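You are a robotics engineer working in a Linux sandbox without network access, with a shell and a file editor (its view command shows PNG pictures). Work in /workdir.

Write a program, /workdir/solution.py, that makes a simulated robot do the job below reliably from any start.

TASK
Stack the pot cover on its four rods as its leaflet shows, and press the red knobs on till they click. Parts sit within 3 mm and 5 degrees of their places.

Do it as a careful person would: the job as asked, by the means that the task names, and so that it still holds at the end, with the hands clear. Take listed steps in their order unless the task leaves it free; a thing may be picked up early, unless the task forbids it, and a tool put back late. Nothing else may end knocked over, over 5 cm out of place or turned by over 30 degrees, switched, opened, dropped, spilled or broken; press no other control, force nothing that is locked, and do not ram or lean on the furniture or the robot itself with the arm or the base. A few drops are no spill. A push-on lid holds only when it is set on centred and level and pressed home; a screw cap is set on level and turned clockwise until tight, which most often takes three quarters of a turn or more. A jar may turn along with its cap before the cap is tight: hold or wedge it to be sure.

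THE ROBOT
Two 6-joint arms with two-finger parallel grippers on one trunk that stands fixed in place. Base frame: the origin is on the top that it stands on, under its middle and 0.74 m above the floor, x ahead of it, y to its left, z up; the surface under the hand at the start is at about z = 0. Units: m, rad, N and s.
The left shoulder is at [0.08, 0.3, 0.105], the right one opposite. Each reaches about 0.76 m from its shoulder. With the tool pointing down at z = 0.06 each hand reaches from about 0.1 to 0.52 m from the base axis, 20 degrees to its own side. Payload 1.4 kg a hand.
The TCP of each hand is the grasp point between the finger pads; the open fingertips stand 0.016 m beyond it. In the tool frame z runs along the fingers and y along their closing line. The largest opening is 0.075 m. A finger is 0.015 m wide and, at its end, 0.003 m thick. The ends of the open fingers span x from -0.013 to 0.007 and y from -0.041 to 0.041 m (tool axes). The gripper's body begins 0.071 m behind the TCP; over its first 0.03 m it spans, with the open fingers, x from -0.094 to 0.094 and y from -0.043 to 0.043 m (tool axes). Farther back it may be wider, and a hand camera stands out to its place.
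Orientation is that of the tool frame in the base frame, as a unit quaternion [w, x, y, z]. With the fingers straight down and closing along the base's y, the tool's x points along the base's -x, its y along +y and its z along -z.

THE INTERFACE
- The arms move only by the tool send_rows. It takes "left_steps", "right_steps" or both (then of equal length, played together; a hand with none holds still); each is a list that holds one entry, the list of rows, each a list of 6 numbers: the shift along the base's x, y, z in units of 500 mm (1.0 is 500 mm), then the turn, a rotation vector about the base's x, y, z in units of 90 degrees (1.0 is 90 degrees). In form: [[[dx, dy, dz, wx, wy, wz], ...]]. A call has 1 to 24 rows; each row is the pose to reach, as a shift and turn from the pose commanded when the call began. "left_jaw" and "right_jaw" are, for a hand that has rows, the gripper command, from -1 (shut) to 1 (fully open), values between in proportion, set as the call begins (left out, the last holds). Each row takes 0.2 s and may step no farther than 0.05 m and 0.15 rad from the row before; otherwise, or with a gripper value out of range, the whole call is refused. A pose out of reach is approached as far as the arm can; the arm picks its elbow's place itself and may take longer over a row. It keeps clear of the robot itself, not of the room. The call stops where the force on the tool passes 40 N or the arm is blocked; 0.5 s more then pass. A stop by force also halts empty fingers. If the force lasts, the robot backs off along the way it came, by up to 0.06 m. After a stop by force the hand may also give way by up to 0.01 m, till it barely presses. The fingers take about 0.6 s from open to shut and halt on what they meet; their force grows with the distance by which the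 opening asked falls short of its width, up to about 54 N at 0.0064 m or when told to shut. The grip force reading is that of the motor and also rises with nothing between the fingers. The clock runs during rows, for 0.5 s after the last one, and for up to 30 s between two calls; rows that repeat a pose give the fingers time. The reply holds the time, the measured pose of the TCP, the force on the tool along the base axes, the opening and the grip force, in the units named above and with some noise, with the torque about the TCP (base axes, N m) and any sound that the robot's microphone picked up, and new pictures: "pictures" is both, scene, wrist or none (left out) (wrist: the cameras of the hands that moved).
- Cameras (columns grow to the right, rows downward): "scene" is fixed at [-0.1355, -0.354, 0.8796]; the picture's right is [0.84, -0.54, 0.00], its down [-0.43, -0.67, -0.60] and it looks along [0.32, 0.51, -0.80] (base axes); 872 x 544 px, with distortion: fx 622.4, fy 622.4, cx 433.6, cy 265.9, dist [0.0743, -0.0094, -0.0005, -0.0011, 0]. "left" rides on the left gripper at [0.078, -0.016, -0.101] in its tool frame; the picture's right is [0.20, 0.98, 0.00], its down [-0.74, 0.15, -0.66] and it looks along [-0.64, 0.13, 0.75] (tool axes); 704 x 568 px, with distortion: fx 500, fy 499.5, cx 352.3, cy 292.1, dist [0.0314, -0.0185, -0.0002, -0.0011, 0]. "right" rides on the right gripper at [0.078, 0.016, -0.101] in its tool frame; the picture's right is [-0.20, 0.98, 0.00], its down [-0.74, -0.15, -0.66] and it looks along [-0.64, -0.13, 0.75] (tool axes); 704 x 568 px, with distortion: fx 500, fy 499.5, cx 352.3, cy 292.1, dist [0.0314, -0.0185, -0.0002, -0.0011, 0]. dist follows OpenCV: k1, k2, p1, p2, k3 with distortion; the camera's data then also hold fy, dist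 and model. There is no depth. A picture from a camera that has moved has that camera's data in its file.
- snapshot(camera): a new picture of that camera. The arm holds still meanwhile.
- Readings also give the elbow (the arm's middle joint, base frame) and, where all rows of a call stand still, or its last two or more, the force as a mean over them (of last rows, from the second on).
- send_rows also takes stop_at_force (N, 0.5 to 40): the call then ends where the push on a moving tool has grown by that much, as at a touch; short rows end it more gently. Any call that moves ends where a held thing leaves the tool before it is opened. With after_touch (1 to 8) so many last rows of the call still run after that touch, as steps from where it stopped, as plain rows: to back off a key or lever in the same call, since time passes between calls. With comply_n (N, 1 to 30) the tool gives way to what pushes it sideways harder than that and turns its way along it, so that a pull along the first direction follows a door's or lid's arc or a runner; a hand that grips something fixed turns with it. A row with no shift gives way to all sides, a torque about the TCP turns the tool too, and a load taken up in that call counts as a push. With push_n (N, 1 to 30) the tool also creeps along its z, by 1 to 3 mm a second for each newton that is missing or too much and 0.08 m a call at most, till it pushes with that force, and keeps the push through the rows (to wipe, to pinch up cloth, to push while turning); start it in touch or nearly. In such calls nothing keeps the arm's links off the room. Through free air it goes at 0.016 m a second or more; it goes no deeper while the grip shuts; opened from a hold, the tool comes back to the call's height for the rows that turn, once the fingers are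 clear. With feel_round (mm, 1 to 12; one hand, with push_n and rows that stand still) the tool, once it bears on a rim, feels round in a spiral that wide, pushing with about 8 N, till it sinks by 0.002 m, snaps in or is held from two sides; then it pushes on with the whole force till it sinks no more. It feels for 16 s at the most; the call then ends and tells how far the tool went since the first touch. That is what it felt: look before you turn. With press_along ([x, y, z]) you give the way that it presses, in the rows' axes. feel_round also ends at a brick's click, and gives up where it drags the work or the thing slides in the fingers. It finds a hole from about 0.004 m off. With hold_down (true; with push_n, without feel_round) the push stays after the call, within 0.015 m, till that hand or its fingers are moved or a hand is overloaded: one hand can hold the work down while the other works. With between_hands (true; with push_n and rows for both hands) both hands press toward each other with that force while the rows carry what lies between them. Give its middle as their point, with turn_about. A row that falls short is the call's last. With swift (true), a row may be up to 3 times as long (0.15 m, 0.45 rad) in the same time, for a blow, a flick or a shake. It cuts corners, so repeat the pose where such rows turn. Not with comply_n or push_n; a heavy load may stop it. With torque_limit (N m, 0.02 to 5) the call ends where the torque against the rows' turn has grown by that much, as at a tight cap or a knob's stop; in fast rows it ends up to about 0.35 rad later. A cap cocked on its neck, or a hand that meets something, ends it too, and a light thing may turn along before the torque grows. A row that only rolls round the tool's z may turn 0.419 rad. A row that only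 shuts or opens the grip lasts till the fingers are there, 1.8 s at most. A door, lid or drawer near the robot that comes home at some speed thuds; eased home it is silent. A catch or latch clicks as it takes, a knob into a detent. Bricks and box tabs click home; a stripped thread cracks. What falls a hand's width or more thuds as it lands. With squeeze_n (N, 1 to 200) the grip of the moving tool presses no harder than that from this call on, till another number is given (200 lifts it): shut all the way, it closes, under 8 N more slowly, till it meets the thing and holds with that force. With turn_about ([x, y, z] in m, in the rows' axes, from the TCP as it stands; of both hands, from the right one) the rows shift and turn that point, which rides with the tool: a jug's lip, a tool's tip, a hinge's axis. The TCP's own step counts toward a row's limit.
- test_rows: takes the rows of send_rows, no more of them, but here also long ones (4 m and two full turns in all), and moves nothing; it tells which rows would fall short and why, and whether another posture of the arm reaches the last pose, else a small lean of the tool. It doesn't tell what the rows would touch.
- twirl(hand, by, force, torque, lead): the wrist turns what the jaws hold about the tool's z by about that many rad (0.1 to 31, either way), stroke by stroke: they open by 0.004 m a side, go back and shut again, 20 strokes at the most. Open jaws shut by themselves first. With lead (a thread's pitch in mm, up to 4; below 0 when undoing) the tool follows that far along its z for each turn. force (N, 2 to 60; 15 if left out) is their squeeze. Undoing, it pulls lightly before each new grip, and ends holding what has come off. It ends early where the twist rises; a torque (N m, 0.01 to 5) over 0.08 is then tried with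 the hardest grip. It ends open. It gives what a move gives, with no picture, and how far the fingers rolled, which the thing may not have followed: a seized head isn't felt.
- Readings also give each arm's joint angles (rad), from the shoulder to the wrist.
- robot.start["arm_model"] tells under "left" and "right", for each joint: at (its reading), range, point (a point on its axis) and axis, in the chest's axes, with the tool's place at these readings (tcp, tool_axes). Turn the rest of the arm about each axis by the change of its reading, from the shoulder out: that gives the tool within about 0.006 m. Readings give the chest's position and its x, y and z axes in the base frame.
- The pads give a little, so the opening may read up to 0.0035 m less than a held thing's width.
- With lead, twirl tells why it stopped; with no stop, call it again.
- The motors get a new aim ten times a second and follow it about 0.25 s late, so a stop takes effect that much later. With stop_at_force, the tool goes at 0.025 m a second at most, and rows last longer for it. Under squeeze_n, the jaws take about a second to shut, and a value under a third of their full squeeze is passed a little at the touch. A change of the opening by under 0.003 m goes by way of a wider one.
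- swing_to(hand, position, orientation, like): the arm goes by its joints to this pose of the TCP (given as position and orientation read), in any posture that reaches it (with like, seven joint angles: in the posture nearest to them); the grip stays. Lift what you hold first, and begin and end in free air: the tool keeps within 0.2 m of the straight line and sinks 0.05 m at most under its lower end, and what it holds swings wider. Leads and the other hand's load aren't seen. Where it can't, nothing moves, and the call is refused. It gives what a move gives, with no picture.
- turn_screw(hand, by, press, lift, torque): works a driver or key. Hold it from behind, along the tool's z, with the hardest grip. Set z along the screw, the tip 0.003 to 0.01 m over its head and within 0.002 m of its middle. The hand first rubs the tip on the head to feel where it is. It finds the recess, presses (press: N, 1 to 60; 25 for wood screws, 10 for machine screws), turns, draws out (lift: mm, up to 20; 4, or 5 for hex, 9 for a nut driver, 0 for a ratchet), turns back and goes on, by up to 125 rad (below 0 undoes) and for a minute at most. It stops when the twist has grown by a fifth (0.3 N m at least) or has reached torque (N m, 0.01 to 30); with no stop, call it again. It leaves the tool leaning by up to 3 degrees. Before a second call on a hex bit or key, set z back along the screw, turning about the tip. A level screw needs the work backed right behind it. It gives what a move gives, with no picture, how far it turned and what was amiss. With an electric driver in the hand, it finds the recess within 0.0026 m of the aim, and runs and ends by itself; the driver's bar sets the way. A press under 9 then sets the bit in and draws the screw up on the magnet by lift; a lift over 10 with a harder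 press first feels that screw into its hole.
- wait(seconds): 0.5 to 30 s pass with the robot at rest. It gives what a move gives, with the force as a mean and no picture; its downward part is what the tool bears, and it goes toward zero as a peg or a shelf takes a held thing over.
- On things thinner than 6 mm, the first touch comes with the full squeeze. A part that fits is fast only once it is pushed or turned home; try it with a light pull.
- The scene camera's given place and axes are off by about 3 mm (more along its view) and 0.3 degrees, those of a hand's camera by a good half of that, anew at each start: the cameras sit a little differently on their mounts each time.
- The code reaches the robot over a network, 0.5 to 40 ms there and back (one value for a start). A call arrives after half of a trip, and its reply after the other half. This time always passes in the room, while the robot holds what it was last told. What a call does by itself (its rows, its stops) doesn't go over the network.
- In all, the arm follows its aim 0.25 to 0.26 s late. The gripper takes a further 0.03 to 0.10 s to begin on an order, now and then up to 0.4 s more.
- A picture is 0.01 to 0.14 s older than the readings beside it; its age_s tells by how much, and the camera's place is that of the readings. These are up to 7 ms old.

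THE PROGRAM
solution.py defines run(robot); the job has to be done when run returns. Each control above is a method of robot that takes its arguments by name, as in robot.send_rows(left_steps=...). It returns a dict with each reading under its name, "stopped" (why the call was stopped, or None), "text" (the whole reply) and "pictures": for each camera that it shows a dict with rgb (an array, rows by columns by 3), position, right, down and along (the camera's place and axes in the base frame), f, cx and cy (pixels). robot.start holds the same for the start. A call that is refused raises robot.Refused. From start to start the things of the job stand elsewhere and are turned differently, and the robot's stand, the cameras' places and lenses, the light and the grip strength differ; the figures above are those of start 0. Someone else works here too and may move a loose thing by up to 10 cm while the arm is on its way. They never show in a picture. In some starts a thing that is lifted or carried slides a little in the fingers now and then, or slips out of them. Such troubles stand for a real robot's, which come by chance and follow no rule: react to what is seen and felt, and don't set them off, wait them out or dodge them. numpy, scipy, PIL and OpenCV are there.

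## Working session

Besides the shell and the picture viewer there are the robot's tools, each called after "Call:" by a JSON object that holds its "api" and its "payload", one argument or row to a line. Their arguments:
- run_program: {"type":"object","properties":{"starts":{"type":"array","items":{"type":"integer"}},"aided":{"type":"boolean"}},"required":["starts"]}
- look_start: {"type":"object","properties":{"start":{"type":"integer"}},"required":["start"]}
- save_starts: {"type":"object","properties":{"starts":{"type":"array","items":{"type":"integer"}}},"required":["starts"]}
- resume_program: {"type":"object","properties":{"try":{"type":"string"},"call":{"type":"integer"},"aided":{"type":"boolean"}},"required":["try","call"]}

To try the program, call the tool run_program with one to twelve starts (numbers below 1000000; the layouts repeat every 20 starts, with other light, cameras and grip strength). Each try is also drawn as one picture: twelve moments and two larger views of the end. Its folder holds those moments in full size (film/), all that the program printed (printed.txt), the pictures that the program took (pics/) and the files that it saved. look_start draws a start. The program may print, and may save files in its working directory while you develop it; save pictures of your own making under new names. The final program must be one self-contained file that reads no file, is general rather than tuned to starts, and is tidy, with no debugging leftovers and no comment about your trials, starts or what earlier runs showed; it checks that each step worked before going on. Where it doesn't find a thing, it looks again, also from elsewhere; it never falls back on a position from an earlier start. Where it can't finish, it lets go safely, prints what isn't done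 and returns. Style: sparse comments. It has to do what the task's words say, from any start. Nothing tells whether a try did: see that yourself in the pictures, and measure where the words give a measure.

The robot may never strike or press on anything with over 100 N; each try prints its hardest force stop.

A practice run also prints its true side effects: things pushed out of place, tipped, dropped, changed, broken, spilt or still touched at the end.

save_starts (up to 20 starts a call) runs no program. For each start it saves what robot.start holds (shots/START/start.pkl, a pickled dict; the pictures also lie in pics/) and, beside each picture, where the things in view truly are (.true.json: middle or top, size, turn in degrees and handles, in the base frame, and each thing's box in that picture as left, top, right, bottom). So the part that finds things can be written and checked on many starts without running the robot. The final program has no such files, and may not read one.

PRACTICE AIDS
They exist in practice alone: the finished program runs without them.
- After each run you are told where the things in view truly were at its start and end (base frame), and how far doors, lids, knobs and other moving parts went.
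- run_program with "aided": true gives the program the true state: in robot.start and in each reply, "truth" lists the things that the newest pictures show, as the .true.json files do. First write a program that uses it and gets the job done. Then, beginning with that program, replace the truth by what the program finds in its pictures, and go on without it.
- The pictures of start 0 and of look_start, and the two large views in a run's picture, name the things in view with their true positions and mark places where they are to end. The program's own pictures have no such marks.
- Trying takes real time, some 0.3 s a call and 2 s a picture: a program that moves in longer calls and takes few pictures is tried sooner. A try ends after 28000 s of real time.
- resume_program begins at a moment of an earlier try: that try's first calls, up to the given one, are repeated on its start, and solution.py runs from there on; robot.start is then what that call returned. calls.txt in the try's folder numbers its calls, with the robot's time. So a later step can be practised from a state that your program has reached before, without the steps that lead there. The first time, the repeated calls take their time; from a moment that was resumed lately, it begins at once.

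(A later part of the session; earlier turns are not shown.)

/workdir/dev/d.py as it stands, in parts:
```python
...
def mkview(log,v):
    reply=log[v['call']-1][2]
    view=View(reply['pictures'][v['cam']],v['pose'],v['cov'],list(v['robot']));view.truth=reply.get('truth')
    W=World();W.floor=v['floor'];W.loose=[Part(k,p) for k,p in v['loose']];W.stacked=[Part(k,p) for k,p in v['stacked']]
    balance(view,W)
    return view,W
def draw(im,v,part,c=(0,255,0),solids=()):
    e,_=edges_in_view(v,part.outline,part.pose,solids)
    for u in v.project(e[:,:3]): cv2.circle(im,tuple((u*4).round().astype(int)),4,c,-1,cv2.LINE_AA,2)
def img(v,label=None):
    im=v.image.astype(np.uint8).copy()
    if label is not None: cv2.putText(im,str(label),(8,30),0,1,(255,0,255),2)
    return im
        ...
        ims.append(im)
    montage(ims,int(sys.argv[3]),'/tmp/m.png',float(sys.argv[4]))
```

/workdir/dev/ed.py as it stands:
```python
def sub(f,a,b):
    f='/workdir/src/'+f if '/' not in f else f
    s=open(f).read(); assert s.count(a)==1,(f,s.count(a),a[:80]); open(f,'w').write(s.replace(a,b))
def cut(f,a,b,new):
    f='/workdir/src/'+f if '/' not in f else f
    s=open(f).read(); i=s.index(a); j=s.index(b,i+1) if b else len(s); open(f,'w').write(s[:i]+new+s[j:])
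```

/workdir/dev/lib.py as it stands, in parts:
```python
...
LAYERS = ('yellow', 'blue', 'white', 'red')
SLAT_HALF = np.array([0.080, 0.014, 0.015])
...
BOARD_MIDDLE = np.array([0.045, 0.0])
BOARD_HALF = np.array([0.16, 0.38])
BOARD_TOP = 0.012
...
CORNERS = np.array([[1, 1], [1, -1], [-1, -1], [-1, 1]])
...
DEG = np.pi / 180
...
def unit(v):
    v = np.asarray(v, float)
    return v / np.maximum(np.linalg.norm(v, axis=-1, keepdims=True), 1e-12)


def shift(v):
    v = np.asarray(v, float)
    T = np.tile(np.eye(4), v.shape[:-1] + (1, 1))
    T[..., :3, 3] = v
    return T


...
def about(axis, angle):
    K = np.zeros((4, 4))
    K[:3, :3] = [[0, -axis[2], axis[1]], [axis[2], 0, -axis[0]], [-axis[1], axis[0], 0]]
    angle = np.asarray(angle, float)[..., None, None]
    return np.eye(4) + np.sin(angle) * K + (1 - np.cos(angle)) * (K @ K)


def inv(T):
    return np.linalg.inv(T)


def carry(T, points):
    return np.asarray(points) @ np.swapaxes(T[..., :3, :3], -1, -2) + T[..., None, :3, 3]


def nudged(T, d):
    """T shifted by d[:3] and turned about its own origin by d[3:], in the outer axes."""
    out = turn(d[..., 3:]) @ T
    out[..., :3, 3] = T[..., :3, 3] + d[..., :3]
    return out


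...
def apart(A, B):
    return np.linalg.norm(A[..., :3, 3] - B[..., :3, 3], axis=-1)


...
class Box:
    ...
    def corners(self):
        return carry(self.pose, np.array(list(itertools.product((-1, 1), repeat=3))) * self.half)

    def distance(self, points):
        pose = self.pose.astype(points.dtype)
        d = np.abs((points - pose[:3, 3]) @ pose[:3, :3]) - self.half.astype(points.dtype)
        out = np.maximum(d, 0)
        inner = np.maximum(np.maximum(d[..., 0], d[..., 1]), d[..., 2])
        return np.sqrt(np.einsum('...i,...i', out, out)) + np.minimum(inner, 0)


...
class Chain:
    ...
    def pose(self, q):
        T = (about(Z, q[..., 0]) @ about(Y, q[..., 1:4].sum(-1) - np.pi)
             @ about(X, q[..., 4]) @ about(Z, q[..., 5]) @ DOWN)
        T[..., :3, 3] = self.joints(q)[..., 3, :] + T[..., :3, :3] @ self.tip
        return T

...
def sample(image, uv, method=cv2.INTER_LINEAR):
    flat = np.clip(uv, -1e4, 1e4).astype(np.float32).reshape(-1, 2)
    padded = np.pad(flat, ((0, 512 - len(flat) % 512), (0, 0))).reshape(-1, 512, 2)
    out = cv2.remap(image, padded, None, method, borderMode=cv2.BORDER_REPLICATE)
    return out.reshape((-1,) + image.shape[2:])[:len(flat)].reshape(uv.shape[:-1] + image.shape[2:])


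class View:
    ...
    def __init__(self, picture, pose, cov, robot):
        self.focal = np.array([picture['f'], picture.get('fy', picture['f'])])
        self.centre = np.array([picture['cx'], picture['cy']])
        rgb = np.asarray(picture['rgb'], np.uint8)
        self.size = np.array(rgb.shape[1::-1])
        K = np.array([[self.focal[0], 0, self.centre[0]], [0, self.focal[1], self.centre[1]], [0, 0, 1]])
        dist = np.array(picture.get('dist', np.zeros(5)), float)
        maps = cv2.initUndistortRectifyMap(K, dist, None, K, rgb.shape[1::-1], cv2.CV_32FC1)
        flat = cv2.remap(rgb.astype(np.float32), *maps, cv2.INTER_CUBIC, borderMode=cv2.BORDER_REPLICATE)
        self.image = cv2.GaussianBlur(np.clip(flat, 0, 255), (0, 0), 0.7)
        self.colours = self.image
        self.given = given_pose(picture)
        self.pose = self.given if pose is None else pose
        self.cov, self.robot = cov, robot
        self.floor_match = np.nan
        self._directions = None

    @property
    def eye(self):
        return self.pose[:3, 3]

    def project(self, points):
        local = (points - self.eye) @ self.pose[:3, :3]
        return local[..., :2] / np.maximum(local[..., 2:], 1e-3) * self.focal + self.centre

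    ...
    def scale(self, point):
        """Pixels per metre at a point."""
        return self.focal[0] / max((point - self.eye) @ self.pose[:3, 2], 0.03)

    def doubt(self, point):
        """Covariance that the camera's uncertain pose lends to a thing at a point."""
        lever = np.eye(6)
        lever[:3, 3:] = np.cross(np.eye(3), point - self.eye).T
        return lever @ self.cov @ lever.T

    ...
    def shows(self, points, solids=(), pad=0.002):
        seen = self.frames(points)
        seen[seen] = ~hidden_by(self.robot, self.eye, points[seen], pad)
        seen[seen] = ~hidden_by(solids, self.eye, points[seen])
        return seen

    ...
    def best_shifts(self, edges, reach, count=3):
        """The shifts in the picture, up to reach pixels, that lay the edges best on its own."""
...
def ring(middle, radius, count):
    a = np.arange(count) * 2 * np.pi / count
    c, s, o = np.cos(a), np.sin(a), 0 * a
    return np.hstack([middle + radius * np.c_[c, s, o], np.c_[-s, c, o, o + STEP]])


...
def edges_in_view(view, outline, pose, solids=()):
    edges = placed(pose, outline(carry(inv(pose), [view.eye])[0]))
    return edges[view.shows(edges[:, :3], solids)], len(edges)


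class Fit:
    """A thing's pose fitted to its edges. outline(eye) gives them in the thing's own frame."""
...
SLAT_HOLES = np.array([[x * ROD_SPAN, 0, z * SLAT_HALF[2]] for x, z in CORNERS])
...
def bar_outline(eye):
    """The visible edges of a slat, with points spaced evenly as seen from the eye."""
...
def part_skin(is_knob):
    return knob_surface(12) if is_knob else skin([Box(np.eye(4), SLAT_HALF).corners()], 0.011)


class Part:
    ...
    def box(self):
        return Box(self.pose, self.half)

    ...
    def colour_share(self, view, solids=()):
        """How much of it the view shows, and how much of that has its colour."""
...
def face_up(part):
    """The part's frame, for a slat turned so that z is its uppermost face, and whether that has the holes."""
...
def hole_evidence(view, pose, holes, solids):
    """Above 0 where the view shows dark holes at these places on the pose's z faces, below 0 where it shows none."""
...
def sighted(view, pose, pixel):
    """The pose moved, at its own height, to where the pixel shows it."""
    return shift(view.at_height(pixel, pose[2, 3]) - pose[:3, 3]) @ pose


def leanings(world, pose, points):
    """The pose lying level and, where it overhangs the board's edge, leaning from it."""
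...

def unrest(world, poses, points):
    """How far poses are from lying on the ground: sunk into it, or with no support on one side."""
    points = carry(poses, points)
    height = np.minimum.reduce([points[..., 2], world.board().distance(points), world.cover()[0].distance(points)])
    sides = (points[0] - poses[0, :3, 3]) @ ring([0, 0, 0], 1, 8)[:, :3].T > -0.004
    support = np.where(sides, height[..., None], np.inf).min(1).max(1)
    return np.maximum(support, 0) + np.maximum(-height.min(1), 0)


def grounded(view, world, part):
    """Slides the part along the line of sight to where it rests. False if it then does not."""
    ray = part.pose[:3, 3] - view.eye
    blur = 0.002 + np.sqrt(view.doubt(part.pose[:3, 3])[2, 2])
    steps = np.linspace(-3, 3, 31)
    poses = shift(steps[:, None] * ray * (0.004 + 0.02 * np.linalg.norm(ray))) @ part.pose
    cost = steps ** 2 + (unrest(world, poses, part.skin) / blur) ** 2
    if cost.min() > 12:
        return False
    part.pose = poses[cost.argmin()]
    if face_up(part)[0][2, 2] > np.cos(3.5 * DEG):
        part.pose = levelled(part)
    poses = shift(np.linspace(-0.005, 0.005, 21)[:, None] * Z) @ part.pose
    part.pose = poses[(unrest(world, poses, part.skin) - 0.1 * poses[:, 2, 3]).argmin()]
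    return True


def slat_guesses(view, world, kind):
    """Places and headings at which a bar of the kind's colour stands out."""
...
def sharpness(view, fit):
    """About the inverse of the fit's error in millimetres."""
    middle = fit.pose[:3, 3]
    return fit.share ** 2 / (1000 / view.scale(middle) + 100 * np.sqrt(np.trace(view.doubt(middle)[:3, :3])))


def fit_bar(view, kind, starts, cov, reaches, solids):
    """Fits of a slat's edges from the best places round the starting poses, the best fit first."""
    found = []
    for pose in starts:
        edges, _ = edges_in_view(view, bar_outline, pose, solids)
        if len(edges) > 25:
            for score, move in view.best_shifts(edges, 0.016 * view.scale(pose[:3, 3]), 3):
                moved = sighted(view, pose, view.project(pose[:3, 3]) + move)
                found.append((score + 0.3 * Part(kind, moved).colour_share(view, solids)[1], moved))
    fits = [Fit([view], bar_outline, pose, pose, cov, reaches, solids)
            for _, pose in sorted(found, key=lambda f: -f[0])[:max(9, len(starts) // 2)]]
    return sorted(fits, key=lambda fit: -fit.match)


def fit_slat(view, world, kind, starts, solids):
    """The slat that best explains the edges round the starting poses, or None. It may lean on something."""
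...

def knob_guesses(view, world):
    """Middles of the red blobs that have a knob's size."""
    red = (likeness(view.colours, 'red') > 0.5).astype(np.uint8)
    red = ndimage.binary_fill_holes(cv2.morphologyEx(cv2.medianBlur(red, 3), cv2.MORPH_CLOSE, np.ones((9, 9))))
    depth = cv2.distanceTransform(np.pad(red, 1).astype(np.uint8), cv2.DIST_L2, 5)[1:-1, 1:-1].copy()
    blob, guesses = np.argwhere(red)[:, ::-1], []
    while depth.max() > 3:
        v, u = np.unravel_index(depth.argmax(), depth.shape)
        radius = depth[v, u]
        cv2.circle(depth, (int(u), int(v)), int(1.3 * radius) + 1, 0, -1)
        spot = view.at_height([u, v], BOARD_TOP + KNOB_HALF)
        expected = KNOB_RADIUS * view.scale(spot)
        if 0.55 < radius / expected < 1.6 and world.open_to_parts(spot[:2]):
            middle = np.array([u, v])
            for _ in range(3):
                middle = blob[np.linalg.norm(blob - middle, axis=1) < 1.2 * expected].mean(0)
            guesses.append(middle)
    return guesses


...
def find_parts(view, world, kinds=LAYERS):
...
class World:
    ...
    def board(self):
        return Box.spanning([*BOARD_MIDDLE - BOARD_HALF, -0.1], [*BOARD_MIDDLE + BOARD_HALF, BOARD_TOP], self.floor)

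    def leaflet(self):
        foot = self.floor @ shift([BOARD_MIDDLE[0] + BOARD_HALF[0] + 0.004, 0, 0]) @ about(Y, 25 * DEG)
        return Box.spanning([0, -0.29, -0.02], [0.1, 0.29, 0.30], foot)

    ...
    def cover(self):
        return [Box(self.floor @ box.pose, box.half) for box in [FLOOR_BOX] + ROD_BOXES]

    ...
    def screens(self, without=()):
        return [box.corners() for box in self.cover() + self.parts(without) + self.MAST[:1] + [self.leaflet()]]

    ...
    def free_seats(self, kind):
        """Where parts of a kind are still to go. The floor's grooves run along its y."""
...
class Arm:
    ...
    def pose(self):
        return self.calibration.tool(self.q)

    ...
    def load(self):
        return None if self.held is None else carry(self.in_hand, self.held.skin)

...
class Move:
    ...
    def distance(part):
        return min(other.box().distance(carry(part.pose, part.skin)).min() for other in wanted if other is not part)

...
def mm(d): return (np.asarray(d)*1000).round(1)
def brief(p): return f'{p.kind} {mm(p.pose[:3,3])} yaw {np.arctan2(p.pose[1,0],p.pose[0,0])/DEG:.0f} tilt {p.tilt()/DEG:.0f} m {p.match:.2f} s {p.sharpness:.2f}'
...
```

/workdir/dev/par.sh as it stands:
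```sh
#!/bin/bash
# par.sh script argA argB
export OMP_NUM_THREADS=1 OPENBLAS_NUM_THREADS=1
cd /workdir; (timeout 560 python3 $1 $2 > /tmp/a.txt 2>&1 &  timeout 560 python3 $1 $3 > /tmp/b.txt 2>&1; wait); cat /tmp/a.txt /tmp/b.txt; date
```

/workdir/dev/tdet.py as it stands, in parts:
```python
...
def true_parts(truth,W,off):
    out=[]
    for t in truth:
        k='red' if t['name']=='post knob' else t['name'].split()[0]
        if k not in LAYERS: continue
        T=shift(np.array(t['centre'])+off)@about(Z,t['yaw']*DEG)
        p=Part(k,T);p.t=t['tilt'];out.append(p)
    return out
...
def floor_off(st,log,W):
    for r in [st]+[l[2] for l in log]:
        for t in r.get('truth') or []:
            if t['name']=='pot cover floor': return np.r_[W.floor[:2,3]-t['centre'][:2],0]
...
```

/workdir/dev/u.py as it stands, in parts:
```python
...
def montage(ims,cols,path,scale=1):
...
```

```bash
cd /workdir/dev && cat > tcand.py <<'E'
"""Collects white candidates with labels: tcand.py 0|1"""
from tdet import *
import time
runs=[os.path.basename(r) for r in sorted(glob.glob('/workdir/runs/01[1-7]*')) if os.path.exists(r+'/log.pkl')][int(sys.argv[1])::2]
out=[];t0=time.time()
for run in runs[::-1]:
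    try: st,log,views=load(run)
    except Exception as e: print(run,e);continue
    W0=mkview(log,views[0])[1];off=floor_off(st,log,W0)
    alltrue=[t for r in [st]+[l[2] for l in log] for t in true_parts(r.get('truth') or [],W0,off)]
    P=np.array([t.pose for t in alltrue]);K=np.array([t.kind for t in alltrue])
    for i,d in enumerate(views):
        if d['held']: continue
        if sum(k=='white' for k,_ in d['stacked'])==2 and i%3: continue
        v,W=mkview(log,d);W.loose=[];C=[];old=lib.grounded
        def g(view,world,part):
            C.append((part,part.pose.copy()));return old(view,world,part)
        lib.grounded=g;solids=W.screens();acc=[]
        for guess in slat_guesses(v,W,'white'):
            middle=v.project(guess[:3,3]-0.012*Z)
            acc.append(fit_slat(v,W,'white',[sighted(v,p,middle) for p in leanings(W,guess,part_skin(False))],solids))
        lib.grounded=old
        for p,raw in C:
            if p.kind!='white': continue
            L=carry(inv(P[K=='white']),[p.pose[:3,3]])[:,0];par=np.abs(P[K=='white'][:,:3,0]@p.pose[:3,0])>.97
            on=par&(np.abs(L[:,1])<.02)&(np.abs(L[:,2])<.025)&(np.abs(L[:,0])<.13)
            lab=0 if not on.any() else 1+(np.abs(L[on,0]).min()<.012)
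            out.append(dict(run=run,i=i,raw=raw,pose=p.pose,info=p.info,lab=lab,acc=p in acc))
    print(run,len(out),round(time.time()-t0),flush=True)
    pickle.dump(out,open(f'/tmp/cand{sys.argv[1]}.pkl','wb'))
E
bash par.sh dev/tcand.py 0 1 | tail -40 | tr '\n' ';'
```

```text
017_start206 60 39;017_start204 119 71;015_start53 172 103;015_start48 223 129;015_start43 290 163;015_start35 353 195;014_start56 399 223;014_start48 456 250;014_start44 511 282;014_start39 567 313;014_start35 633 350;014_start22 696 380;012_start33 747 406;012_start26 812 442;012_start23 877 472;012_start21 940 503;011_start37 999 546;017_start210 116 73;017_start205 173 107;015_start55 248 141;015_start49 307 169;015_start46 361 201;015_start42 415 229;014_start57 480 259;014_start51 541 289;014_start47 601 317;014_start40 664 351;014_start38 723 381;014_start32 771 410;012_start34 826 438;012_start29 896 466;012_start24 944 496;012_start22 1005 529;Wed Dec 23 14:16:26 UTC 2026;
```

```bash
cd /workdir/dev && ls -la /tmp/cand*.pkl && cat > tcand2.py <<'E'
"""Adds features to the candidates: tcand2.py 0|1"""
from tdet import *
C=pickle.load(open(f'/tmp/cand{sys.argv[1]}.pkl','rb'))
def feats(v,pose,solids):
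    frame=face_up(Part('white',pose))[0]
    x=np.linspace(-0.072,0.072,19)
    light=np.log(v.image.min(2)+20);hue=np.log(v.image[...,2]+20)-np.log(v.image[...,0]+20)
    out={}
    for nm,img_ in (('L',light),('H',hue)):
      sides=[]
      for s in (-1,1):
        pts=lambda y,z: carry(frame,np.c_[x,0*x+s*y,0*x+z])
        f=lambda y,z: sample(img_,v.project(pts(y,z)))
        inside=f(.008,.014)
        outside=np.minimum(np.maximum(f(.019,.014),f(.024,.014)),np.maximum(f(.019,-.014),f(.024,-.014)))
        ok=v.shows(pts(.008,.015),solids)&v.shows(pts(.024,.014),solids)
        sides.append((inside-outside)[ok])
      out[nm]=sides
    def ends(eye):
        e=bar_outline(eye);return e[np.abs(e[:,3])<.5]
    f=Fit([v],ends,pose,pose,np.eye(6)*1e-10,(2,),solids)
    out['end']=(f.match,f.share,f.count)
    out['px']=v.scale(pose[:3,3])/1000
    return out
last=None
for c in C:
    if c['run']!=last: st,log,views=load(c['run']);last=c['run'];li=None
    if c['i']!=li: v,W=mkview(log,views[c['i']]);W.loose=[];li=c['i']
    c.update(feats(v,c['raw'],W.screens()))
    c['stacked']=any(o.box().distance(c['pose'][:3,3])<=0.004 for o in W.stacked)
    c['leaf']=W.leaflet().distance(c['pose'][:3,3]);c['cam']=views[c['i']]['cam']
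pickle.dump(C,open(f'/tmp/candf{sys.argv[1]}.pkl','wb'))
E
bash par.sh dev/tcand2.py 0 1; cat > tcand3.py <<'E'
from tdet import *
C=[c for k in (0,1) for c in pickle.load(open(f'/tmp/candf{k}.pkl','rb')) if not c['stacked']]
for c in C:
    m,sh,e0,e1,col,rests=c['info'];c.update(m=m,sh=sh,ev=max(e0,e1),col=col,rests=rests)
    c['so']=min([np.clip(s/.1,-1,1).mean() if len(s)>3 else 0 for s in c['L']])
    c['ho']=min([np.clip(s/.05,-1,1).mean() if len(s)>3 else 0 for s in c['H']])
    c['em']=c['end'][0];c['es']=c['end'][1]
if __name__=='__main__':
  for lab in (0,1,2):
    S=[c for c in C if c['lab']==lab and c['sh']>.3 and c['ev']>-2 and c['col']>.45 and c['m']>.4]
    print(lab,len(S),'acc',sum(c['acc'] for c in S))
    for k in ('m','so','ho','em'): print('  ',k,np.percentile([c[k] for c in S],[1,5,25,50,75,95,99]).round(2))
  f=lambda c:f"{c['run'][:3]}_{c['run'][9:]}/{c['i']} {c['cam'][0]} acc{int(c['acc'])} {mm(c['pose'][:3,3]).round()} m{c['m']:.2f} sh{c['sh']:.2f} ev{c['ev']:.0f} r{int(c['rests'])} so{c['so']:.2f} ho{c['ho']:.2f} em{c['em']:.2f} es{c['es']:.2f} px{c['px']:.1f} lf{c['leaf']:.2f}"
  print('false with standout');[print(f(c)) for c in C if c['lab']==0 and c['sh']>.35 and c['ev']>-2 and c['col']>.45 and c['m']>.45 and (c['so']>.5 or c['acc']) and c['leaf']>.03]
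E
python3 tcand3.py
```

```text
-rw-r--r-- 1 agent agent 430472 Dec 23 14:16 /tmp/cand0.pkl
-rw-r--r-- 1 agent agent 431995 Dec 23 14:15 /tmp/cand1.pkl
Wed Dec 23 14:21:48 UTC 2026
0 553 acc 19
   m [0.4  0.42 0.5  0.58 0.66 0.77 0.85]
   so [-1.   -0.76 -0.02  0.    0.    1.    1.  ]
   ho [-1.   -0.82 -0.14  0.    0.    0.65  1.  ]
   em [0.   0.   0.17 0.39 0.58 0.83 0.98]
1 74 acc 1
   m [0.4  0.42 0.48 0.56 0.7  0.81 0.85]
   so [-0.02  0.28  0.77  0.98  1.    1.    1.  ]
   ho [-0.35 -0.24  0.17  0.53  0.79  1.    1.  ]
   em [0.   0.   0.04 0.24 0.42 0.9  0.97]
2 493 acc 397
   m [0.46 0.58 0.71 0.8  0.87 0.94 0.96]
   so [0.   0.65 1.   1.   1.   1.   1.  ]
   ho [-0.74 -0.23  0.19  0.6   1.    1.    1.  ]
   em [0.   0.28 0.68 0.81 0.9  0.98 0.99]
false with standout
017_206/37 r acc0 [ 182. -394.   14.] m0.52 sh0.44 ev0 r1 so0.89 ho-0.72 em0.00 es0.00 px1.5 lf0.33
017_204/6 r acc1 [417. 382.  14.] m0.79 sh0.53 ev2 r1 so1.00 ho0.62 em0.84 es0.32 px0.8 lf0.18
017_204/32 r acc0 [ 476. -205.   27.] m0.48 sh0.88 ev2 r1 so1.00 ho0.92 em0.39 es0.52 px1.4 lf0.05
017_204/33 r acc0 [ 453. -213.   28.] m0.74 sh0.37 ev0 r1 so1.00 ho0.95 em0.00 es0.00 px1.8 lf0.08
015_53/3 l acc0 [ 499. -131.   30.] m0.52 sh0.85 ev-2 r1 so1.00 ho1.00 em0.09 es0.69 px1.0 lf0.03
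015_53/30 r acc1 [ 418. -544.   22.] m0.81 sh0.57 ev0 r1 so0.00 ho-0.37 em0.69 es0.48 px1.5 lf0.14
015_53/30 r acc1 [ 416. -544.   21.] m0.80 sh0.56 ev0 r1 so0.00 ho-0.33 em0.65 es0.48 px1.5 lf0.14
015_48/45 r acc0 [ 458. -278.   27.] m0.57 sh0.53 ev0 r1 so1.00 ho0.34 em0.00 es0.00 px1.5 lf0.08
015_43/38 l acc1 [ 469. -182.   32.] m0.73 sh0.85 ev0 r1 so-0.11 ho-0.13 em0.78 es0.52 px1.6 lf0.07
015_43/44 l acc1 [ 230. -641.   14.] m0.77 sh0.65 ev0 r1 so0.00 ho0.00 em0.73 es0.69 px0.8 lf0.35
014_56/45 r acc0 [ 377. -391.   21.] m0.61 sh0.65 ev0 r1 so0.85 ho0.12 em0.48 es0.32 px1.8 lf0.18
014_44/6 r acc0 [412. 385.  15.] m0.72 sh0.51 ev1 r1 so1.00 ho0.51 em0.79 es0.32 px0.8 lf0.18
014_44/7 r acc0 [482. -79.  34.] m0.57 sh0.82 ev0 r1 so0.89 ho0.15 em0.22 es0.66 px1.0 lf0.05
014_44/33 r acc0 [ 451. -209.   28.] m0.69 sh0.38 ev0 r1 so1.00 ho1.00 em0.00 es0.00 px1.9 lf0.08
014_35/5 r acc0 [196. 197.  32.] m0.65 sh0.55 ev0 r1 so0.73 ho-0.95 em0.00 es0.00 px1.4 lf0.32
014_35/90 l acc0 [289. 123.  57.] m0.57 sh0.61 ev10 r0 so0.94 ho0.86 em0.98 es0.50 px1.5 lf0.24
012_33/23 r acc1 [ 426. -549.   17.] m0.77 sh0.56 ev0 r1 so0.00 ho0.00 em0.70 es0.45 px1.5 lf0.14
012_26/78 l acc0 [ 354. -458.   29.] m0.51 sh0.84 ev0 r1 so1.00 ho-0.07 em0.21 es0.70 px1.2 lf0.17
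012_23/33 l acc0 [452. -82.  27.] m0.52 sh0.55 ev0 r1 so1.00 ho0.97 em0.83 es0.67 px2.7 lf0.08
012_23/37 l acc1 [ 230. -640.   14.] m0.76 sh0.68 ev0 r1 so0.00 ho0.00 em0.72 es0.73 px0.8 lf0.35
012_23/51 r acc0 [ 400. -424.   31.] m0.71 sh0.60 ev0 r1 so0.58 ho0.29 em0.00 es0.00 px1.5 lf0.13
012_21/23 l acc0 [ 108. -311.   22.] m0.56 sh0.81 ev0 r1 so1.00 ho1.00 em0.55 es0.83 px0.8 lf0.41
012_21/34 r acc0 [497. -89.  32.] m0.45 sh0.68 ev0 r1 so1.00 ho0.71 em0.14 es0.10 px1.4 lf0.04
011_37/57 r acc1 [ 547. -595.   22.] m0.87 sh0.58 ev0 r1 so-0.10 ho-0.05 em0.59 es0.16 px1.5 lf0.16
011_37/93 r acc0 [355. 227.  29.] m0.46 sh0.58 ev0 r1 so0.53 ho-0.02 em0.12 es0.23 px1.5 lf0.19
017_210/35 l acc1 [ 462. -181.   33.] m0.70 sh0.84 ev0 r1 so-0.07 ho-0.04 em0.74 es0.57 px1.6 lf0.07
017_205/15 r acc0 [ 481. -221.   26.] m0.61 sh0.42 ev0 r1 so1.00 ho1.00 em0.00 es0.00 px1.6 lf0.06
017_205/45 r acc0 [136. 307.  16.] m0.51 sh0.77 ev0 r1 so0.70 ho-0.44 em0.35 es0.77 px1.3 lf0.40
015_55/5 r acc0 [142. 287.  21.] m0.57 sh0.90 ev0 r1 so0.62 ho0.77 em0.30 es0.91 px1.1 lf0.38
015_55/45 l acc0 [476. 320.  34.] m0.65 sh0.46 ev0 r1 so1.00 ho0.89 em0.00 es0.00 px2.2 lf0.06
015_46/39 r acc0 [469. -50.  29.] m0.61 sh0.45 ev5 r1 so1.00 ho-0.98 em0.00 es0.00 px1.4 lf0.06
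015_46/63 r acc1 [541. 279.  21.] m0.69 sh0.79 ev0 r1 so-0.17 ho-0.03 em0.16 es0.66 px1.3 lf0.14
015_46/72 l acc0 [ 319. -463.   35.] m0.60 sh0.80 ev0 r1 so0.60 ho-0.13 em0.25 es0.53 px1.4 lf0.20
015_42/5 r acc0 [125. 246.  15.] m0.48 sh0.57 ev0 r1 so0.72 ho-0.13 em0.22 es0.26 px1.1 lf0.39
014_57/40 l acc1 [ 229. -641.   14.] m0.71 sh0.72 ev0 r1 so0.00 ho0.00 em0.66 es0.78 px0.8 lf0.35
014_57/54 r acc0 [423.  17.  27.] m0.60 sh0.62 ev-2 r1 so1.00 ho0.30 em0.00 es0.00 px1.3 lf0.11
014_51/19 l acc0 [ 188. -219.   20.] m0.47 sh0.78 ev0 r1 so0.90 ho-0.90 em0.35 es0.63 px1.2 lf0.33
014_51/69 l acc0 [401. -49.  37.] m0.61 sh0.37 ev0 r0 so0.63 ho-0.03 em0.00 es0.00 px2.5 lf0.13
014_47/22 l acc0 [490.  -1.  31.] m0.53 sh0.44 ev0 r1 so1.00 ho0.93 em0.09 es0.18 px1.1 lf0.05
014_47/60 l acc0 [144. 116.  21.] m0.75 sh0.59 ev0 r1 so0.92 ho0.72 em0.00 es0.00 px3.4 lf0.38
014_40/23 l acc0 [465. 398.  34.] m0.46 sh0.70 ev0 r0 so0.59 ho0.23 em0.33 es0.50 px3.0 lf0.07
014_38/13 l acc1 [ 307. -455.   16.] m0.83 sh0.72 ev3 r1 so1.00 ho1.00 em0.88 es0.50 px0.9 lf0.24
014_38/21 l acc1 [557. 429.  19.] m0.77 sh0.63 ev0 r1 so-0.11 ho-0.08 em0.11 es0.25 px1.2 lf0.18
014_38/32 r acc1 [ 549. -432.   21.] m0.70 sh0.83 ev0 r1 so0.56 ho0.15 em0.09 es0.48 px1.1 lf0.10
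014_38/57 r acc0 [ 424. -262.   32.] m0.58 sh0.68 ev0 r1 so0.84 ho0.19 em0.38 es0.36 px1.5 lf0.10
014_32/39 r acc0 [567. 187.  18.] m0.75 sh0.42 ev0 r1 so0.64 ho-0.69 em0.00 es0.00 px1.1 lf0.05
014_32/44 r acc0 [ 432. -107.   26.] m0.56 sh0.42 ev0 r1 so1.00 ho0.96 em0.52 es0.47 px1.5 lf0.10
012_34/26 r acc0 [ 486. -107.   34.] m0.57 sh0.63 ev10 r1 so0.91 ho0.81 em0.99 es0.13 px1.5 lf0.05
012_24/6 r acc0 [417. 384.  14.] m0.70 sh0.51 ev2 r1 so1.00 ho0.98 em0.73 es0.32 px0.8 lf0.18
012_24/8 r acc0 [ 411. -447.   14.] m0.47 sh0.85 ev0 r1 so0.98 ho-0.84 em0.47 es0.72 px2.2 lf0.15
012_22/19 l acc1 [ 326. -153.   32.] m0.58 sh0.56 ev6 r1 so0.00 ho0.00 em0.77 es0.72 px1.1 lf0.19
```

```bash
cd /workdir && cp -r src /tmp/src_v1 && cp dev/lib.py dev/lib_old.py && python3 - <<'E'
import sys; sys.path.insert(0,'dev')
from ed import sub,cut
f='45_parts.py'
cut(f,'def unrest(world, poses, points):','def grounded(','''def unrest(world, poses, points, props):
    """How far poses are from lying at rest: sunk into something, or with no support on one side."""
    points = carry(poses, points).astype(np.float32)
    fixed = [world.board()] + world.cover() + world.parts(world.loose)
    height = np.minimum.reduce([points[..., 2]] + [box.distance(points) for box in fixed]
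                               + [np.maximum(box.distance(points), 0) for box in props])
    sides = (points - poses[..., None, :3, 3]) @ ring([0, 0, 0], 1, 8)[:, :3].T > -0.004
    support = np.where(sides, height[..., None], np.inf).min(-2).max(-1)
    return np.maximum(support, 0) + np.maximum(-height.min(-1), 0)


def props_near(world, pose):
    """The loose parts on which a part at a pose might lean."""
    return [box for box in world.parts(world.stacked) if 0.008 < box.distance(pose[:3, 3]) < 0.1]


''')
sub(f,'''    ray = part.pose[:3, 3] - view.eye
    blur =''','''    ray, props = part.pose[:3, 3] - view.eye, props_near(world, part.pose)
    blur =''')
sub(f,"(unrest(world, poses, part.skin) / blur)","(unrest(world, poses, part.skin, props) / blur)")
sub(f,"(unrest(world, poses, part.skin) - 0.1","(unrest(world, poses, part.skin, props) - 0.1")
cut(f,'def fit_bar(','def knob_guesses(','''def support(fit):
    """How much speaks for a fit: the more of it is in view, the more its match counts."""
    return -1 if fit is None else min((fit.match - 0.4) * fit.share, fit.match - 0.4)


def contrast(view, part, solids):
    """Up to 1, how well a slat stands out: by its colour or, if white, as lighter than what lies on both sides."""
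    if part.kind != 'white':
        return part.colour_share(view, solids)[1]
    section = 0.001 * np.array([[0, 8, 15], [0, 19, 14], [0, 24, 14], [0, 19, -14], [0, 24, -14]])
    sides = []
    for side in (-1, 1):
        points = carry(face_up(part)[0], np.linspace(-0.072, 0.072, 19)[:, None, None] * X + section * [1, side, 1])
        points = points[view.shows(points[:, 0], solids) & view.shows(points[:, 2], solids)]
        light = np.log(sample(view.image, view.project(points)).min(-1) + 20)
        rise = light[:, 0] - np.minimum(light[:, 1:3].max(1), light[:, 3:].max(1))
        sides.append(np.clip(rise / 0.1, -1, 1).sum() / max(len(rise), 5))
    return min(sides)


def shows_end(view, pose, solids):
    def outline(eye):
        edges = bar_outline(eye)
        return edges[edges[:, 3] == 0]

    fit = Fit([view], outline, pose, pose, 1e-10 * np.eye(6), (2,), solids)
    return fit.match > 0.45 and fit.share > 0.1


def propped(view, world, pose):
    """Poses of a slat at rest, on or against something, that line up with a pose as the view sees it."""
    ray = pose[:3, 3] - view.eye
    across = np.r_[0, 0, 0, unit(np.cross(ray, pose[:3, 0]))]
    pitched = nudged(pose, np.outer(np.sinh(np.linspace(-1.8, 1.8, 23)) * 25 * DEG, across))
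    turned = pitched[:, None] @ about(X, np.arange(-30, 46, 15) * DEG)
    heights = np.geomspace(0.014, 0.145, 24)[:, None]
    poses = shift((heights - pose[2, 3]) * ray / ray[2]) @ turned.reshape(-1, 1, 4, 4)
    edges = np.array([[x, y, z] for x in np.linspace(-1, 1, 11) for y, z in CORNERS]) * SLAT_HALF
    cost = unrest(world, poses, edges, props_near(world, pose))
    return [poses[k, cost[k].argmin()] for k in np.argsort(cost.min(1))[:70] if cost[k].min() < 0.012]


def fit_bar(view, kind, starts, cov, reaches, solids):
    """The best fit of a slat's edges from the best places round the starting poses, or None."""
    found = []
    for pose in starts:
        edges, _ = edges_in_view(view, bar_outline, pose, solids)
        if len(edges) > 25:
            for score, move in view.best_shifts(edges, 0.016 * view.scale(pose[:3, 3]), 3):
                moved = sighted(view, pose, view.project(pose[:3, 3]) + move)
                found.append((score + 0.3 * Part(kind, moved).colour_share(view, solids)[1], moved))
    fits = [Fit([view], bar_outline, pose, pose, cov, reaches, solids)
            for _, pose in sorted(found, key=lambda f: -f[0])[:max(9, len(starts) // 2)]]
    return max(fits, key=support, default=None)


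def fit_slat(view, world, kind, starts, solids):
    """The slat that best explains the edges round the starting poses, or None. It may lean on something."""
    cov = np.diag([0.012, 0.012, 0.002, 0.05, 0.05, 0.08]) ** 2 + view.doubt(starts[0][:3, 3])
    pixels = view.scale(starts[0][:3, 3]) / 1000
    reaches = np.maximum(np.array([4, 3, 2, 1.5, 1, 1]) * pixels, 2)
    starts = [nudged(start, np.r_[0, 0, 0, 0, 0, yaw * DEG]) @ about(X, roll * DEG)
              for start in starts for yaw, roll in ((-4, 0), (0, 0), (4, 0), (-2, 90), (2, 90))]
    fit = fit_bar(view, kind, starts, cov, reaches, solids)
    if fit is None:
        return None
    if fit.match < 0.68 and contrast(view, Part(kind, fit.pose), solids) > (0.25 if kind == 'white' else 0.55):
        leaning = fit_bar(view, kind, propped(view, world, fit.pose), 4 * cov, reaches, solids)
        fit = leaning if leaning and leaning.match > max(fit.match + 0.08, 0.5) else fit
    if fit.match < 0.35:
        return None
    if not shows_end(view, fit.pose, solids) and contrast(view, Part(kind, fit.pose), solids) > 0.5:
        starts = fit.pose @ shift(np.outer(np.linspace(-0.09, 0.09, 10), X))
        fit = max(fit, fit_bar(view, kind, starts, cov, reaches, solids), key=support)
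    poses = fit.pose @ about(X, [0, np.pi / 2])
    evidence = [hole_evidence(view, pose, SLAT_HOLES, solids) for pose in poses]
    pose = poses[np.argmax(evidence)]
    return judged(view, world, Fit([view], slat_outline, pose, pose, cov, reaches[2:], solids), max(evidence), solids)


def judged(view, world, fit, holes, solids):
    """The slat that a fit stands for, or None. A fit that only hints at one is noted as a glimpse."""
    colours = [Part(name, fit.pose).colour_share(view, solids)[1] for name in LAYERS[:3]]
    part = Part(LAYERS[np.argmax(np.multiply(colours, [1.5, 1.5, 1]))], fit.pose, fit.match, sharpness(view, fit))
    stands_out, ends = contrast(view, part, solids), shows_end(view, fit.pose, solids)
    rests = grounded(view, world, part)
    part.info = (fit.match, fit.share, holes, stands_out, ends, max(colours), rests)  # DBG
    part.certain = holes > 2 or part.kind != 'white'
    if holes < -2 or max(colours) < 0.45 or (not part.certain and world.leaflet().distance(part.pose[:3, 3]) < 0.03):
        return None
    steep = face_up(part)[0][2, 2] < np.cos(32 * DEG)
    needed = (0.45 + 0.2 * (1 - fit.share) + 0.1 * (holes < 2) + max(0.22 * (not rests), 0.1 * steep)
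              + 0.25 * (1 - max(stands_out, 0)) * (steep or not part.certain))
    if fit.match > needed and fit.share > (0.35 if ends and stands_out > 0.8 else 0.5) and (ends or holes > 2):
        return part
    if fit.match > 0.45 and fit.share > 0.2 and stands_out > 0.8:
        view.glimpses.append(part)
    return None


''')
sub('30_view.py','''        self.floor_match = np.nan
''','''        self.floor_match = np.nan
        self.glimpses = []
''')
E
python3 dev/build.py; cd dev; cat > tcmp.py <<'E'
"""tcmp.py lib|lib_old[:k/n]  -> pure slat detection on recorded views, against the truth"""
import sys,importlib
arg=sys.argv[1].split(':');sys.modules['lib']=importlib.import_module(arg[0])
from tdet import *
k,n=map(int,(arg[1] if len(arg)>1 else '0/1').split('/'))
runs=(arg[2].split(',') if len(arg)>2 else ['017_start210','017_start205','017_start206','014_start35','015_start53','014_start38','012_start23','015_start46'])[k::n]
res=[]
for run in runs:
    st,log,views=load(run);W0=mkview(log,views[0])[1];off=floor_off(st,log,W0)
    alltrue=[t for r in [st]+[l[2] for l in log] for t in true_parts(r.get('truth') or [],W0,off)]
    for i,d in enumerate(views):
        if d['held'] or len(d['stacked'])>=6: continue
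        v,W=mkview(log,d);tp=true_parts(v.truth or [],W,off)
        kinds=[c for c in LAYERS[:3] if W.free_seats(c)];solids=W.screens(W.loose);t0=time.time();found=[]
        for kind in kinds:
            for g in slat_guesses(v,W,kind):
                mid=v.project(g[:3,3]-(0.012 if kind=='white' else 0)*Z)
                found.append(fit_slat(v,W,kind,[sighted(v,p,mid) for p in leanings(W,g,part_skin(False))],solids))
        parts=[]
        for p in sorted(filter(None,found),key=lambda p:-p.match):
            if all(o.box().distance(p.pose[:3,3])>.004 for o in parts+W.stacked): parts.append(p)
        res.append(('time',run,i,time.time()-t0))
        for p in parts:
            dd=min([apart(p.pose,t.pose) for t in alltrue if t.kind==p.kind])
            res.append(('ok' if dd<.012 else 'off' if dd<.04 else 'false',run,i,dd,f'{brief(p)} {np.round(p.info,2)}'))
        for p in getattr(v,'glimpses',[]):
            if all(o.box().distance(p.pose[:3,3])>.02 for o in parts+W.stacked):
                res.append(('glimpse',run,i,min([apart(p.pose,t.pose) for t in alltrue if t.kind==p.kind]),f'{brief(p)} {np.round(p.info,2)}'))
        for t in tp:
            if t.is_knob or any(apart(t.pose,s.pose)<.01 for s in W.stacked): continue
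            sh=v.shows(carry(t.pose,t.skin),solids+[o.box().corners() for o in tp if o is not t]).mean()
            res.append(('true',run,i,sh,any(p.kind==t.kind and apart(p.pose,t.pose)<.04 for p in parts),t.kind,t.t,t.pose[:3,3],v.scale(t.pose[:3,3])/1000))
    pickle.dump(res,open(f'/tmp/cmp_{arg[0]}_{k}.pkl','wb'))
E
cat > tcmp2.py <<'E'
import sys,glob,pickle,numpy as np
for name in sys.argv[1].split(','):
    R=[r for f in glob.glob(f'/tmp/cmp_{name}_[0-9].pkl') for r in pickle.load(open(f,'rb'))]
    T=[r[3] for r in R if r[0]=='time'];G=[r[3] for r in R if r[0]=='glimpse']
    print(name,'views',len(T),'time',round(np.mean(T),2),round(max(T),1),{k:sum(r[0]==k for r in R) for k in('ok','off','false')},'median err',round(1000*np.median([r[3] for r in R if r[0]=='ok']),2),'glimpses',len(G),'near',sum(g<.08 for g in G))
    for white in (0,1):
        print('  white' if white else '  colour',[(a,sum(r[4] for r in S),len(S)) for a,b in((.3,.5),(.5,.7),(.7,.85),(.85,1.1)) for S in [[r for r in R if r[0]=='true' and a<=r[3]<b and (r[5]=='white')==white]]])
    if len(sys.argv)>2:
        for r in R:
            if r[0] in sys.argv[2].split(','): print(r[0],r[1][:3]+'_'+r[1][9:],r[2],round(r[3],3),r[4])
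            if 'miss' in sys.argv[2] and r[0]=='true' and r[3]>.7 and not r[4]: print('miss',r[1][:3]+'_'+r[1][9:],r[2],round(r[3],2),r[5],r[6],(r[7]*1000).round(),round(r[8],1))
E
bash par.sh dev/tcmp.py lib_old:0/2 lib_old:1/2; python3 tcmp2.py lib_old
```

```text
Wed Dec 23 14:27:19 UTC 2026
lib_old views 294 time 1.47 3.1 {'ok': 214, 'off': 3, 'false': 7} median err 1.08 glimpses 0 near 0
  colour [(0.3, 0, 52), (0.5, 26, 60), (0.7, 28, 59), (0.85, 69, 78)]
  white [(0.3, 0, 54), (0.5, 13, 55), (0.7, 22, 40), (0.85, 59, 65)]
```

```bash
cd /workdir/dev && bash par.sh dev/tcmp.py lib:0/2 lib:1/2; python3 tcmp2.py lib false,off,miss | cut -c1-170
```

```text
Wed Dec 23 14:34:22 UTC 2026
lib views 294 time 2.53 6.6 {'ok': 283, 'off': 4, 'false': 3} median err 1.09 glimpses 77 near 56
  colour [(0.3, 4, 52), (0.5, 38, 60), (0.7, 50, 59), (0.85, 75, 78)]
  white [(0.3, 2, 54), (0.5, 21, 55), (0.7, 32, 40), (0.85, 63, 65)]
miss 017_205 0 1.0 white 0 [ 458. -441.   27.] 0.8
miss 017_205 2 0.93 white 0 [ 458. -441.   27.] 1.0
miss 017_205 40 0.78 white 0 [ 458. -441.   27.] 3.1
false 014_35 9 0.062 blue [412.7 514.9  28.3] yaw 86 tilt 6 m 0.80 s 0.22 [0.8  0.63 0.   1.   1.   1.   1.  ]
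off 014_35 28 0.03 white [359.4 129.6 118.3] yaw 90 tilt 37 m 0.86 s 0.86 [0.86 0.6  0.   1.   1.   0.8  0.  ]
miss 014_35 34 0.77 blue 61 [346.  88. 105.] 2.6
false 014_35 35 0.098 white [431.7  11.3  44.1] yaw 104 tilt 26 m 0.62 s 0.99 [0.62 0.81 0.   0.9  1.   0.85 1.  ]
miss 014_35 40 0.74 blue 61 [346.  88. 105.] 2.2
off 014_38 0 0.028 yellow [362.8 181.   26. ] yaw -0 tilt 90 m 0.92 s 0.18 [0.92 0.38 0.   0.85 1.   0.85 1.  ]
miss 014_38 5 0.86 blue 0 [298. 292.  27.] 0.9
off 014_38 13 0.039 white [ 306.8 -455.2   15.9] yaw 15 tilt 4 m 0.83 s 0.41 [0.83 0.72 3.26 1.   1.   1.   1.  ]
miss 014_38 15 0.71 yellow 0 [391. 181.  27.] 3.2
miss 014_38 25 0.74 white 0 [480.  47.  27.] 1.4
miss 015_46 1 0.72 white 0 [ 254. -311.   27.] 1.3
miss 015_46 15 1.0 yellow 90 [152. 167.  14.] 2.1
miss 017_210 93 0.76 white 180 [ 148. -514.   15.] 3.1
miss 017_206 14 1.0 yellow 90 [151. 172.  14.] 2.2
miss 017_206 21 0.74 yellow 0 [ 415. -394.   27.] 3.1
false 017_206 36 0.055 yellow [ 361.  -112.6   89. ] yaw 94 tilt 12 m 0.76 s 0.22 [0.76 0.67 4.42 0.97 1.   0.97 1.  ]
miss 017_206 56 0.77 white 0 [ 377. -151.  103.] 2.8
miss 015_53 22 0.72 yellow 0 [406. 168.  27.] 3.1
off 015_53 41 0.012 blue [324.3 -87.6  71.6] yaw -1 tilt 90 m 0.87 s 0.31 [0.87 0.37 0.   1.   1.   1.   1.  ]
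miss 015_53 43 0.76 white 0 [ 482. -457.   27.] 3.2
miss 015_53 49 0.76 white 0 [392.  10.  27.] 3.3
miss 012_23 14 0.78 blue 0 [420. 194.  27.] 2.0
miss 012_23 27 0.74 blue 0 [420. 194.  27.] 3.3
```

```bash
cd /workdir/dev && cat > tmiss.py <<'E'
"""tmiss.py run/view/kind ...: shows every slat candidate that was fitted."""
from d import *
ims=[]
for a in sys.argv[1:]:
    run,i,kind=a.split('/');i=int(i);st,log,views=load(run.replace('_','_start'))
    v,W=mkview(log,views[i]);W.loose=[p for p in W.loose if p.kind!=kind];im=img(v,i);P=[];old=lib.grounded
    def g(view,world,part):
        raw=part.pose.copy();P.append((part,raw));return old(view,world,part)
    lib.grounded=g;found=find_parts(v,W,[kind]);lib.grounded=old
    if kind!='red': print(a,'guesses',[(*(g[:2,3]*1000).round().astype(int).tolist(),round(np.arctan2(g[1,0],g[0,0])/DEG)) for g in slat_guesses(v,W,kind)])
    for p,raw in P:
        if p.kind==kind: print('  ',p in found,brief(p),np.round(p.info,2),mm(raw[:3,3]));draw(im,v,Part(kind,raw),(0,255,0) if p in found else (255,0,0))
    ims.append(im)
montage(ims,3,'/tmp/m.png',.7)
E
python3 tmiss.py 015_46/15/yellow 017_206/14/yellow 014_35/34/blue 014_35/40/blue 014_35/28/white 014_35/35/white | cut -c1-200
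```

```text
015_46/15/yellow guesses [(152, 160, 72), (180, 232, 60), (196, 124, 24), (112, 196, 24)]
   False yellow [154.4 161.   13.8] yaw 77 tilt 90 m 0.48 s 1.76 [ 0.48  1.   -2.33  1.    1.    1.    1.  ] [154.4 161.   15.8]
017_206/14/yellow guesses [(152, 168, 72), (196, 128, 12), (112, 208, 24)]
   False yellow [153.6 167.6  14. ] yaw 77 tilt 90 m 0.40 s 1.71 [ 0.4   1.   -2.29  1.    1.    1.    1.  ] [153.6 167.6  16. ]
014_35/34/blue guesses [(400, 100, 0), (352, 92, 6), (480, 108, 12), (400, 264, 0)]
   False blue [387.9  89.5  42.7] yaw 1 tilt 90 m 0.39 s 0.25 [0.39 0.37 0.   0.95 0.   0.95 0.  ] [387.9  89.5  42.7]
   False blue [348.5  87.4  42.7] yaw 1 tilt 0 m 0.48 s 0.14 [0.48 0.26 0.   0.88 1.   0.88 0.  ] [348.5  87.4  42.7]
   False blue [487.6 116.7  26. ] yaw 9 tilt 90 m 0.95 s 0.04 [0.95 0.18 0.   0.98 0.   0.98 1.  ] [487.  116.6  27. ]
014_35/40/blue guesses [(364, 28, 132), (268, 68, 0), (504, -124, 102)]
   False blue [380.2 -11.3  33.8] yaw 131 tilt 67 m 0.63 s 0.20 [0.63 0.39 0.   1.   0.   1.   1.  ] [380.9 -12.6  28.9]
014_35/28/white guesses [(516, 200, 90), (512, 140, 96), (512, 80, 96), (340, 220, 0), (440, 220, 0), (472, 116, 12)]
   False white [473.5 139.3  32.9] yaw 89 tilt 37 m 0.41 s 0.72 [0.41 0.72 0.   1.   0.   0.97 1.  ] [473.5 139.3  32.9]
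   False white [494.1 142.   27. ] yaw 90 tilt 0 m 0.41 s 0.72 [  0.41   0.74 -15.12  -0.03   0.     0.81   1.  ] [494.1 142.   27. ]
   True white [359.4 129.6 118.3] yaw 90 tilt 37 m 0.86 s 0.86 [0.86 0.6  0.   1.   1.   0.8  0.  ] [359.4 129.6 118.3]
014_35/35/white guesses [(344, -12, 174), (280, 64, 90), (376, 28, 126), (528, 72, 48), (388, 140, 48), (488, 12, 96)]
   True white [336.9 -10.4  27. ] yaw 173 tilt 0 m 0.88 s 1.94 [ 0.88  0.99 19.08  1.    1.    0.96  1.  ] [336.9 -10.4  27.5]
   False white [272.4  62.8  42.8] yaw 83 tilt 2 m 0.29 s 0.85 [ 0.29  0.58 10.    0.17  1.    0.68  0.  ] [272.4  62.8  42.8]
   True white [431.7  11.3  41.1] yaw 104 tilt 26 m 0.62 s 0.99 [0.62 0.81 0.   0.9  1.   0.85 1.  ] [433.2  11.5  38.3]
```

View /tmp/m.png

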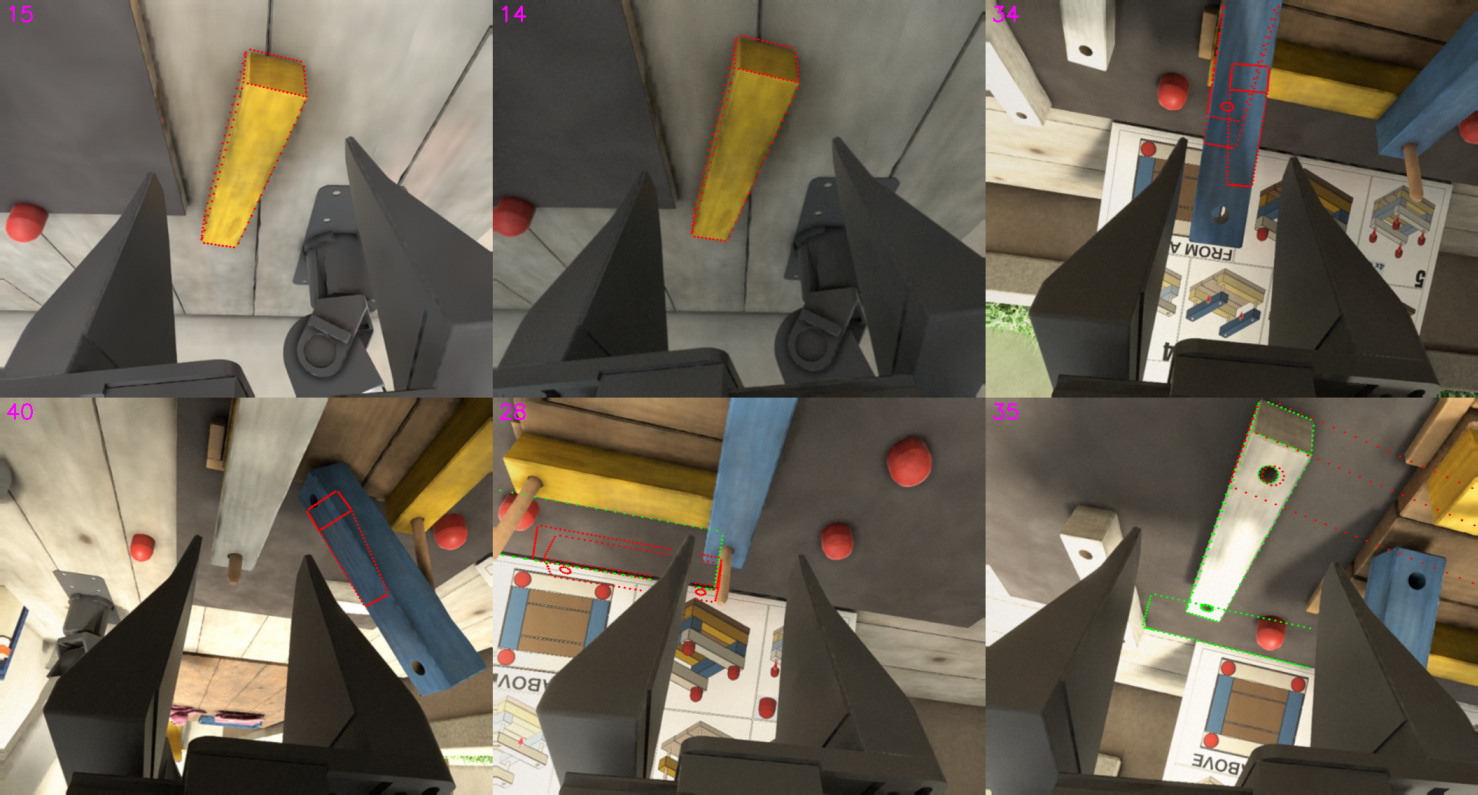

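```bash
cd /workdir/dev && cat > tgrey.py <<'E'
from tdet import *
C=[c for k in (0,1) for c in pickle.load(open(f'/tmp/candf{k}.pkl','rb')) if c['lab']==2 and not c['stacked']][::2]
last=None;R=[]
for c in C:
    if c['run']!=last: st,log,views=load(c['run']);last=c['run']
    v,W=mkview(log,views[c['i']])
    grid=np.array(list(itertools.product(np.linspace(-0.95,0.95,20),np.linspace(-0.97,0.97,45))))
    P=carry(W.floor,np.c_[BOARD_MIDDLE+grid*BOARD_HALF,np.full(len(grid),BOARD_TOP)]);P=P[v.shows(P,W.screens(),.008)]
    if len(P)<=20: continue
    g=np.median(sample(v.image,v.project(P)),0).min()
    S=carry(face_up(Part('white',c['raw']))[0],np.linspace(-.07,.07,19)[:,None]*X+[0,.008,.015]);S=S[v.shows(S,W.screens(W.loose))]
    if len(S)>3: R.append((np.median(sample(v.image,v.project(S)).min(1))/g,g))
R=np.array(R);print(len(R),np.percentile(R[:,0],[0,1,2,5,25,50]),np.percentile(R[:,1],[0,5,50,95,100]))
E
python3 tgrey.py
```

```text
250 [1.5491 1.8619 1.9993 2.1727 2.6493 2.9781] [ 34.4476  46.8054  76.1692 102.2109 123.875 ]
```

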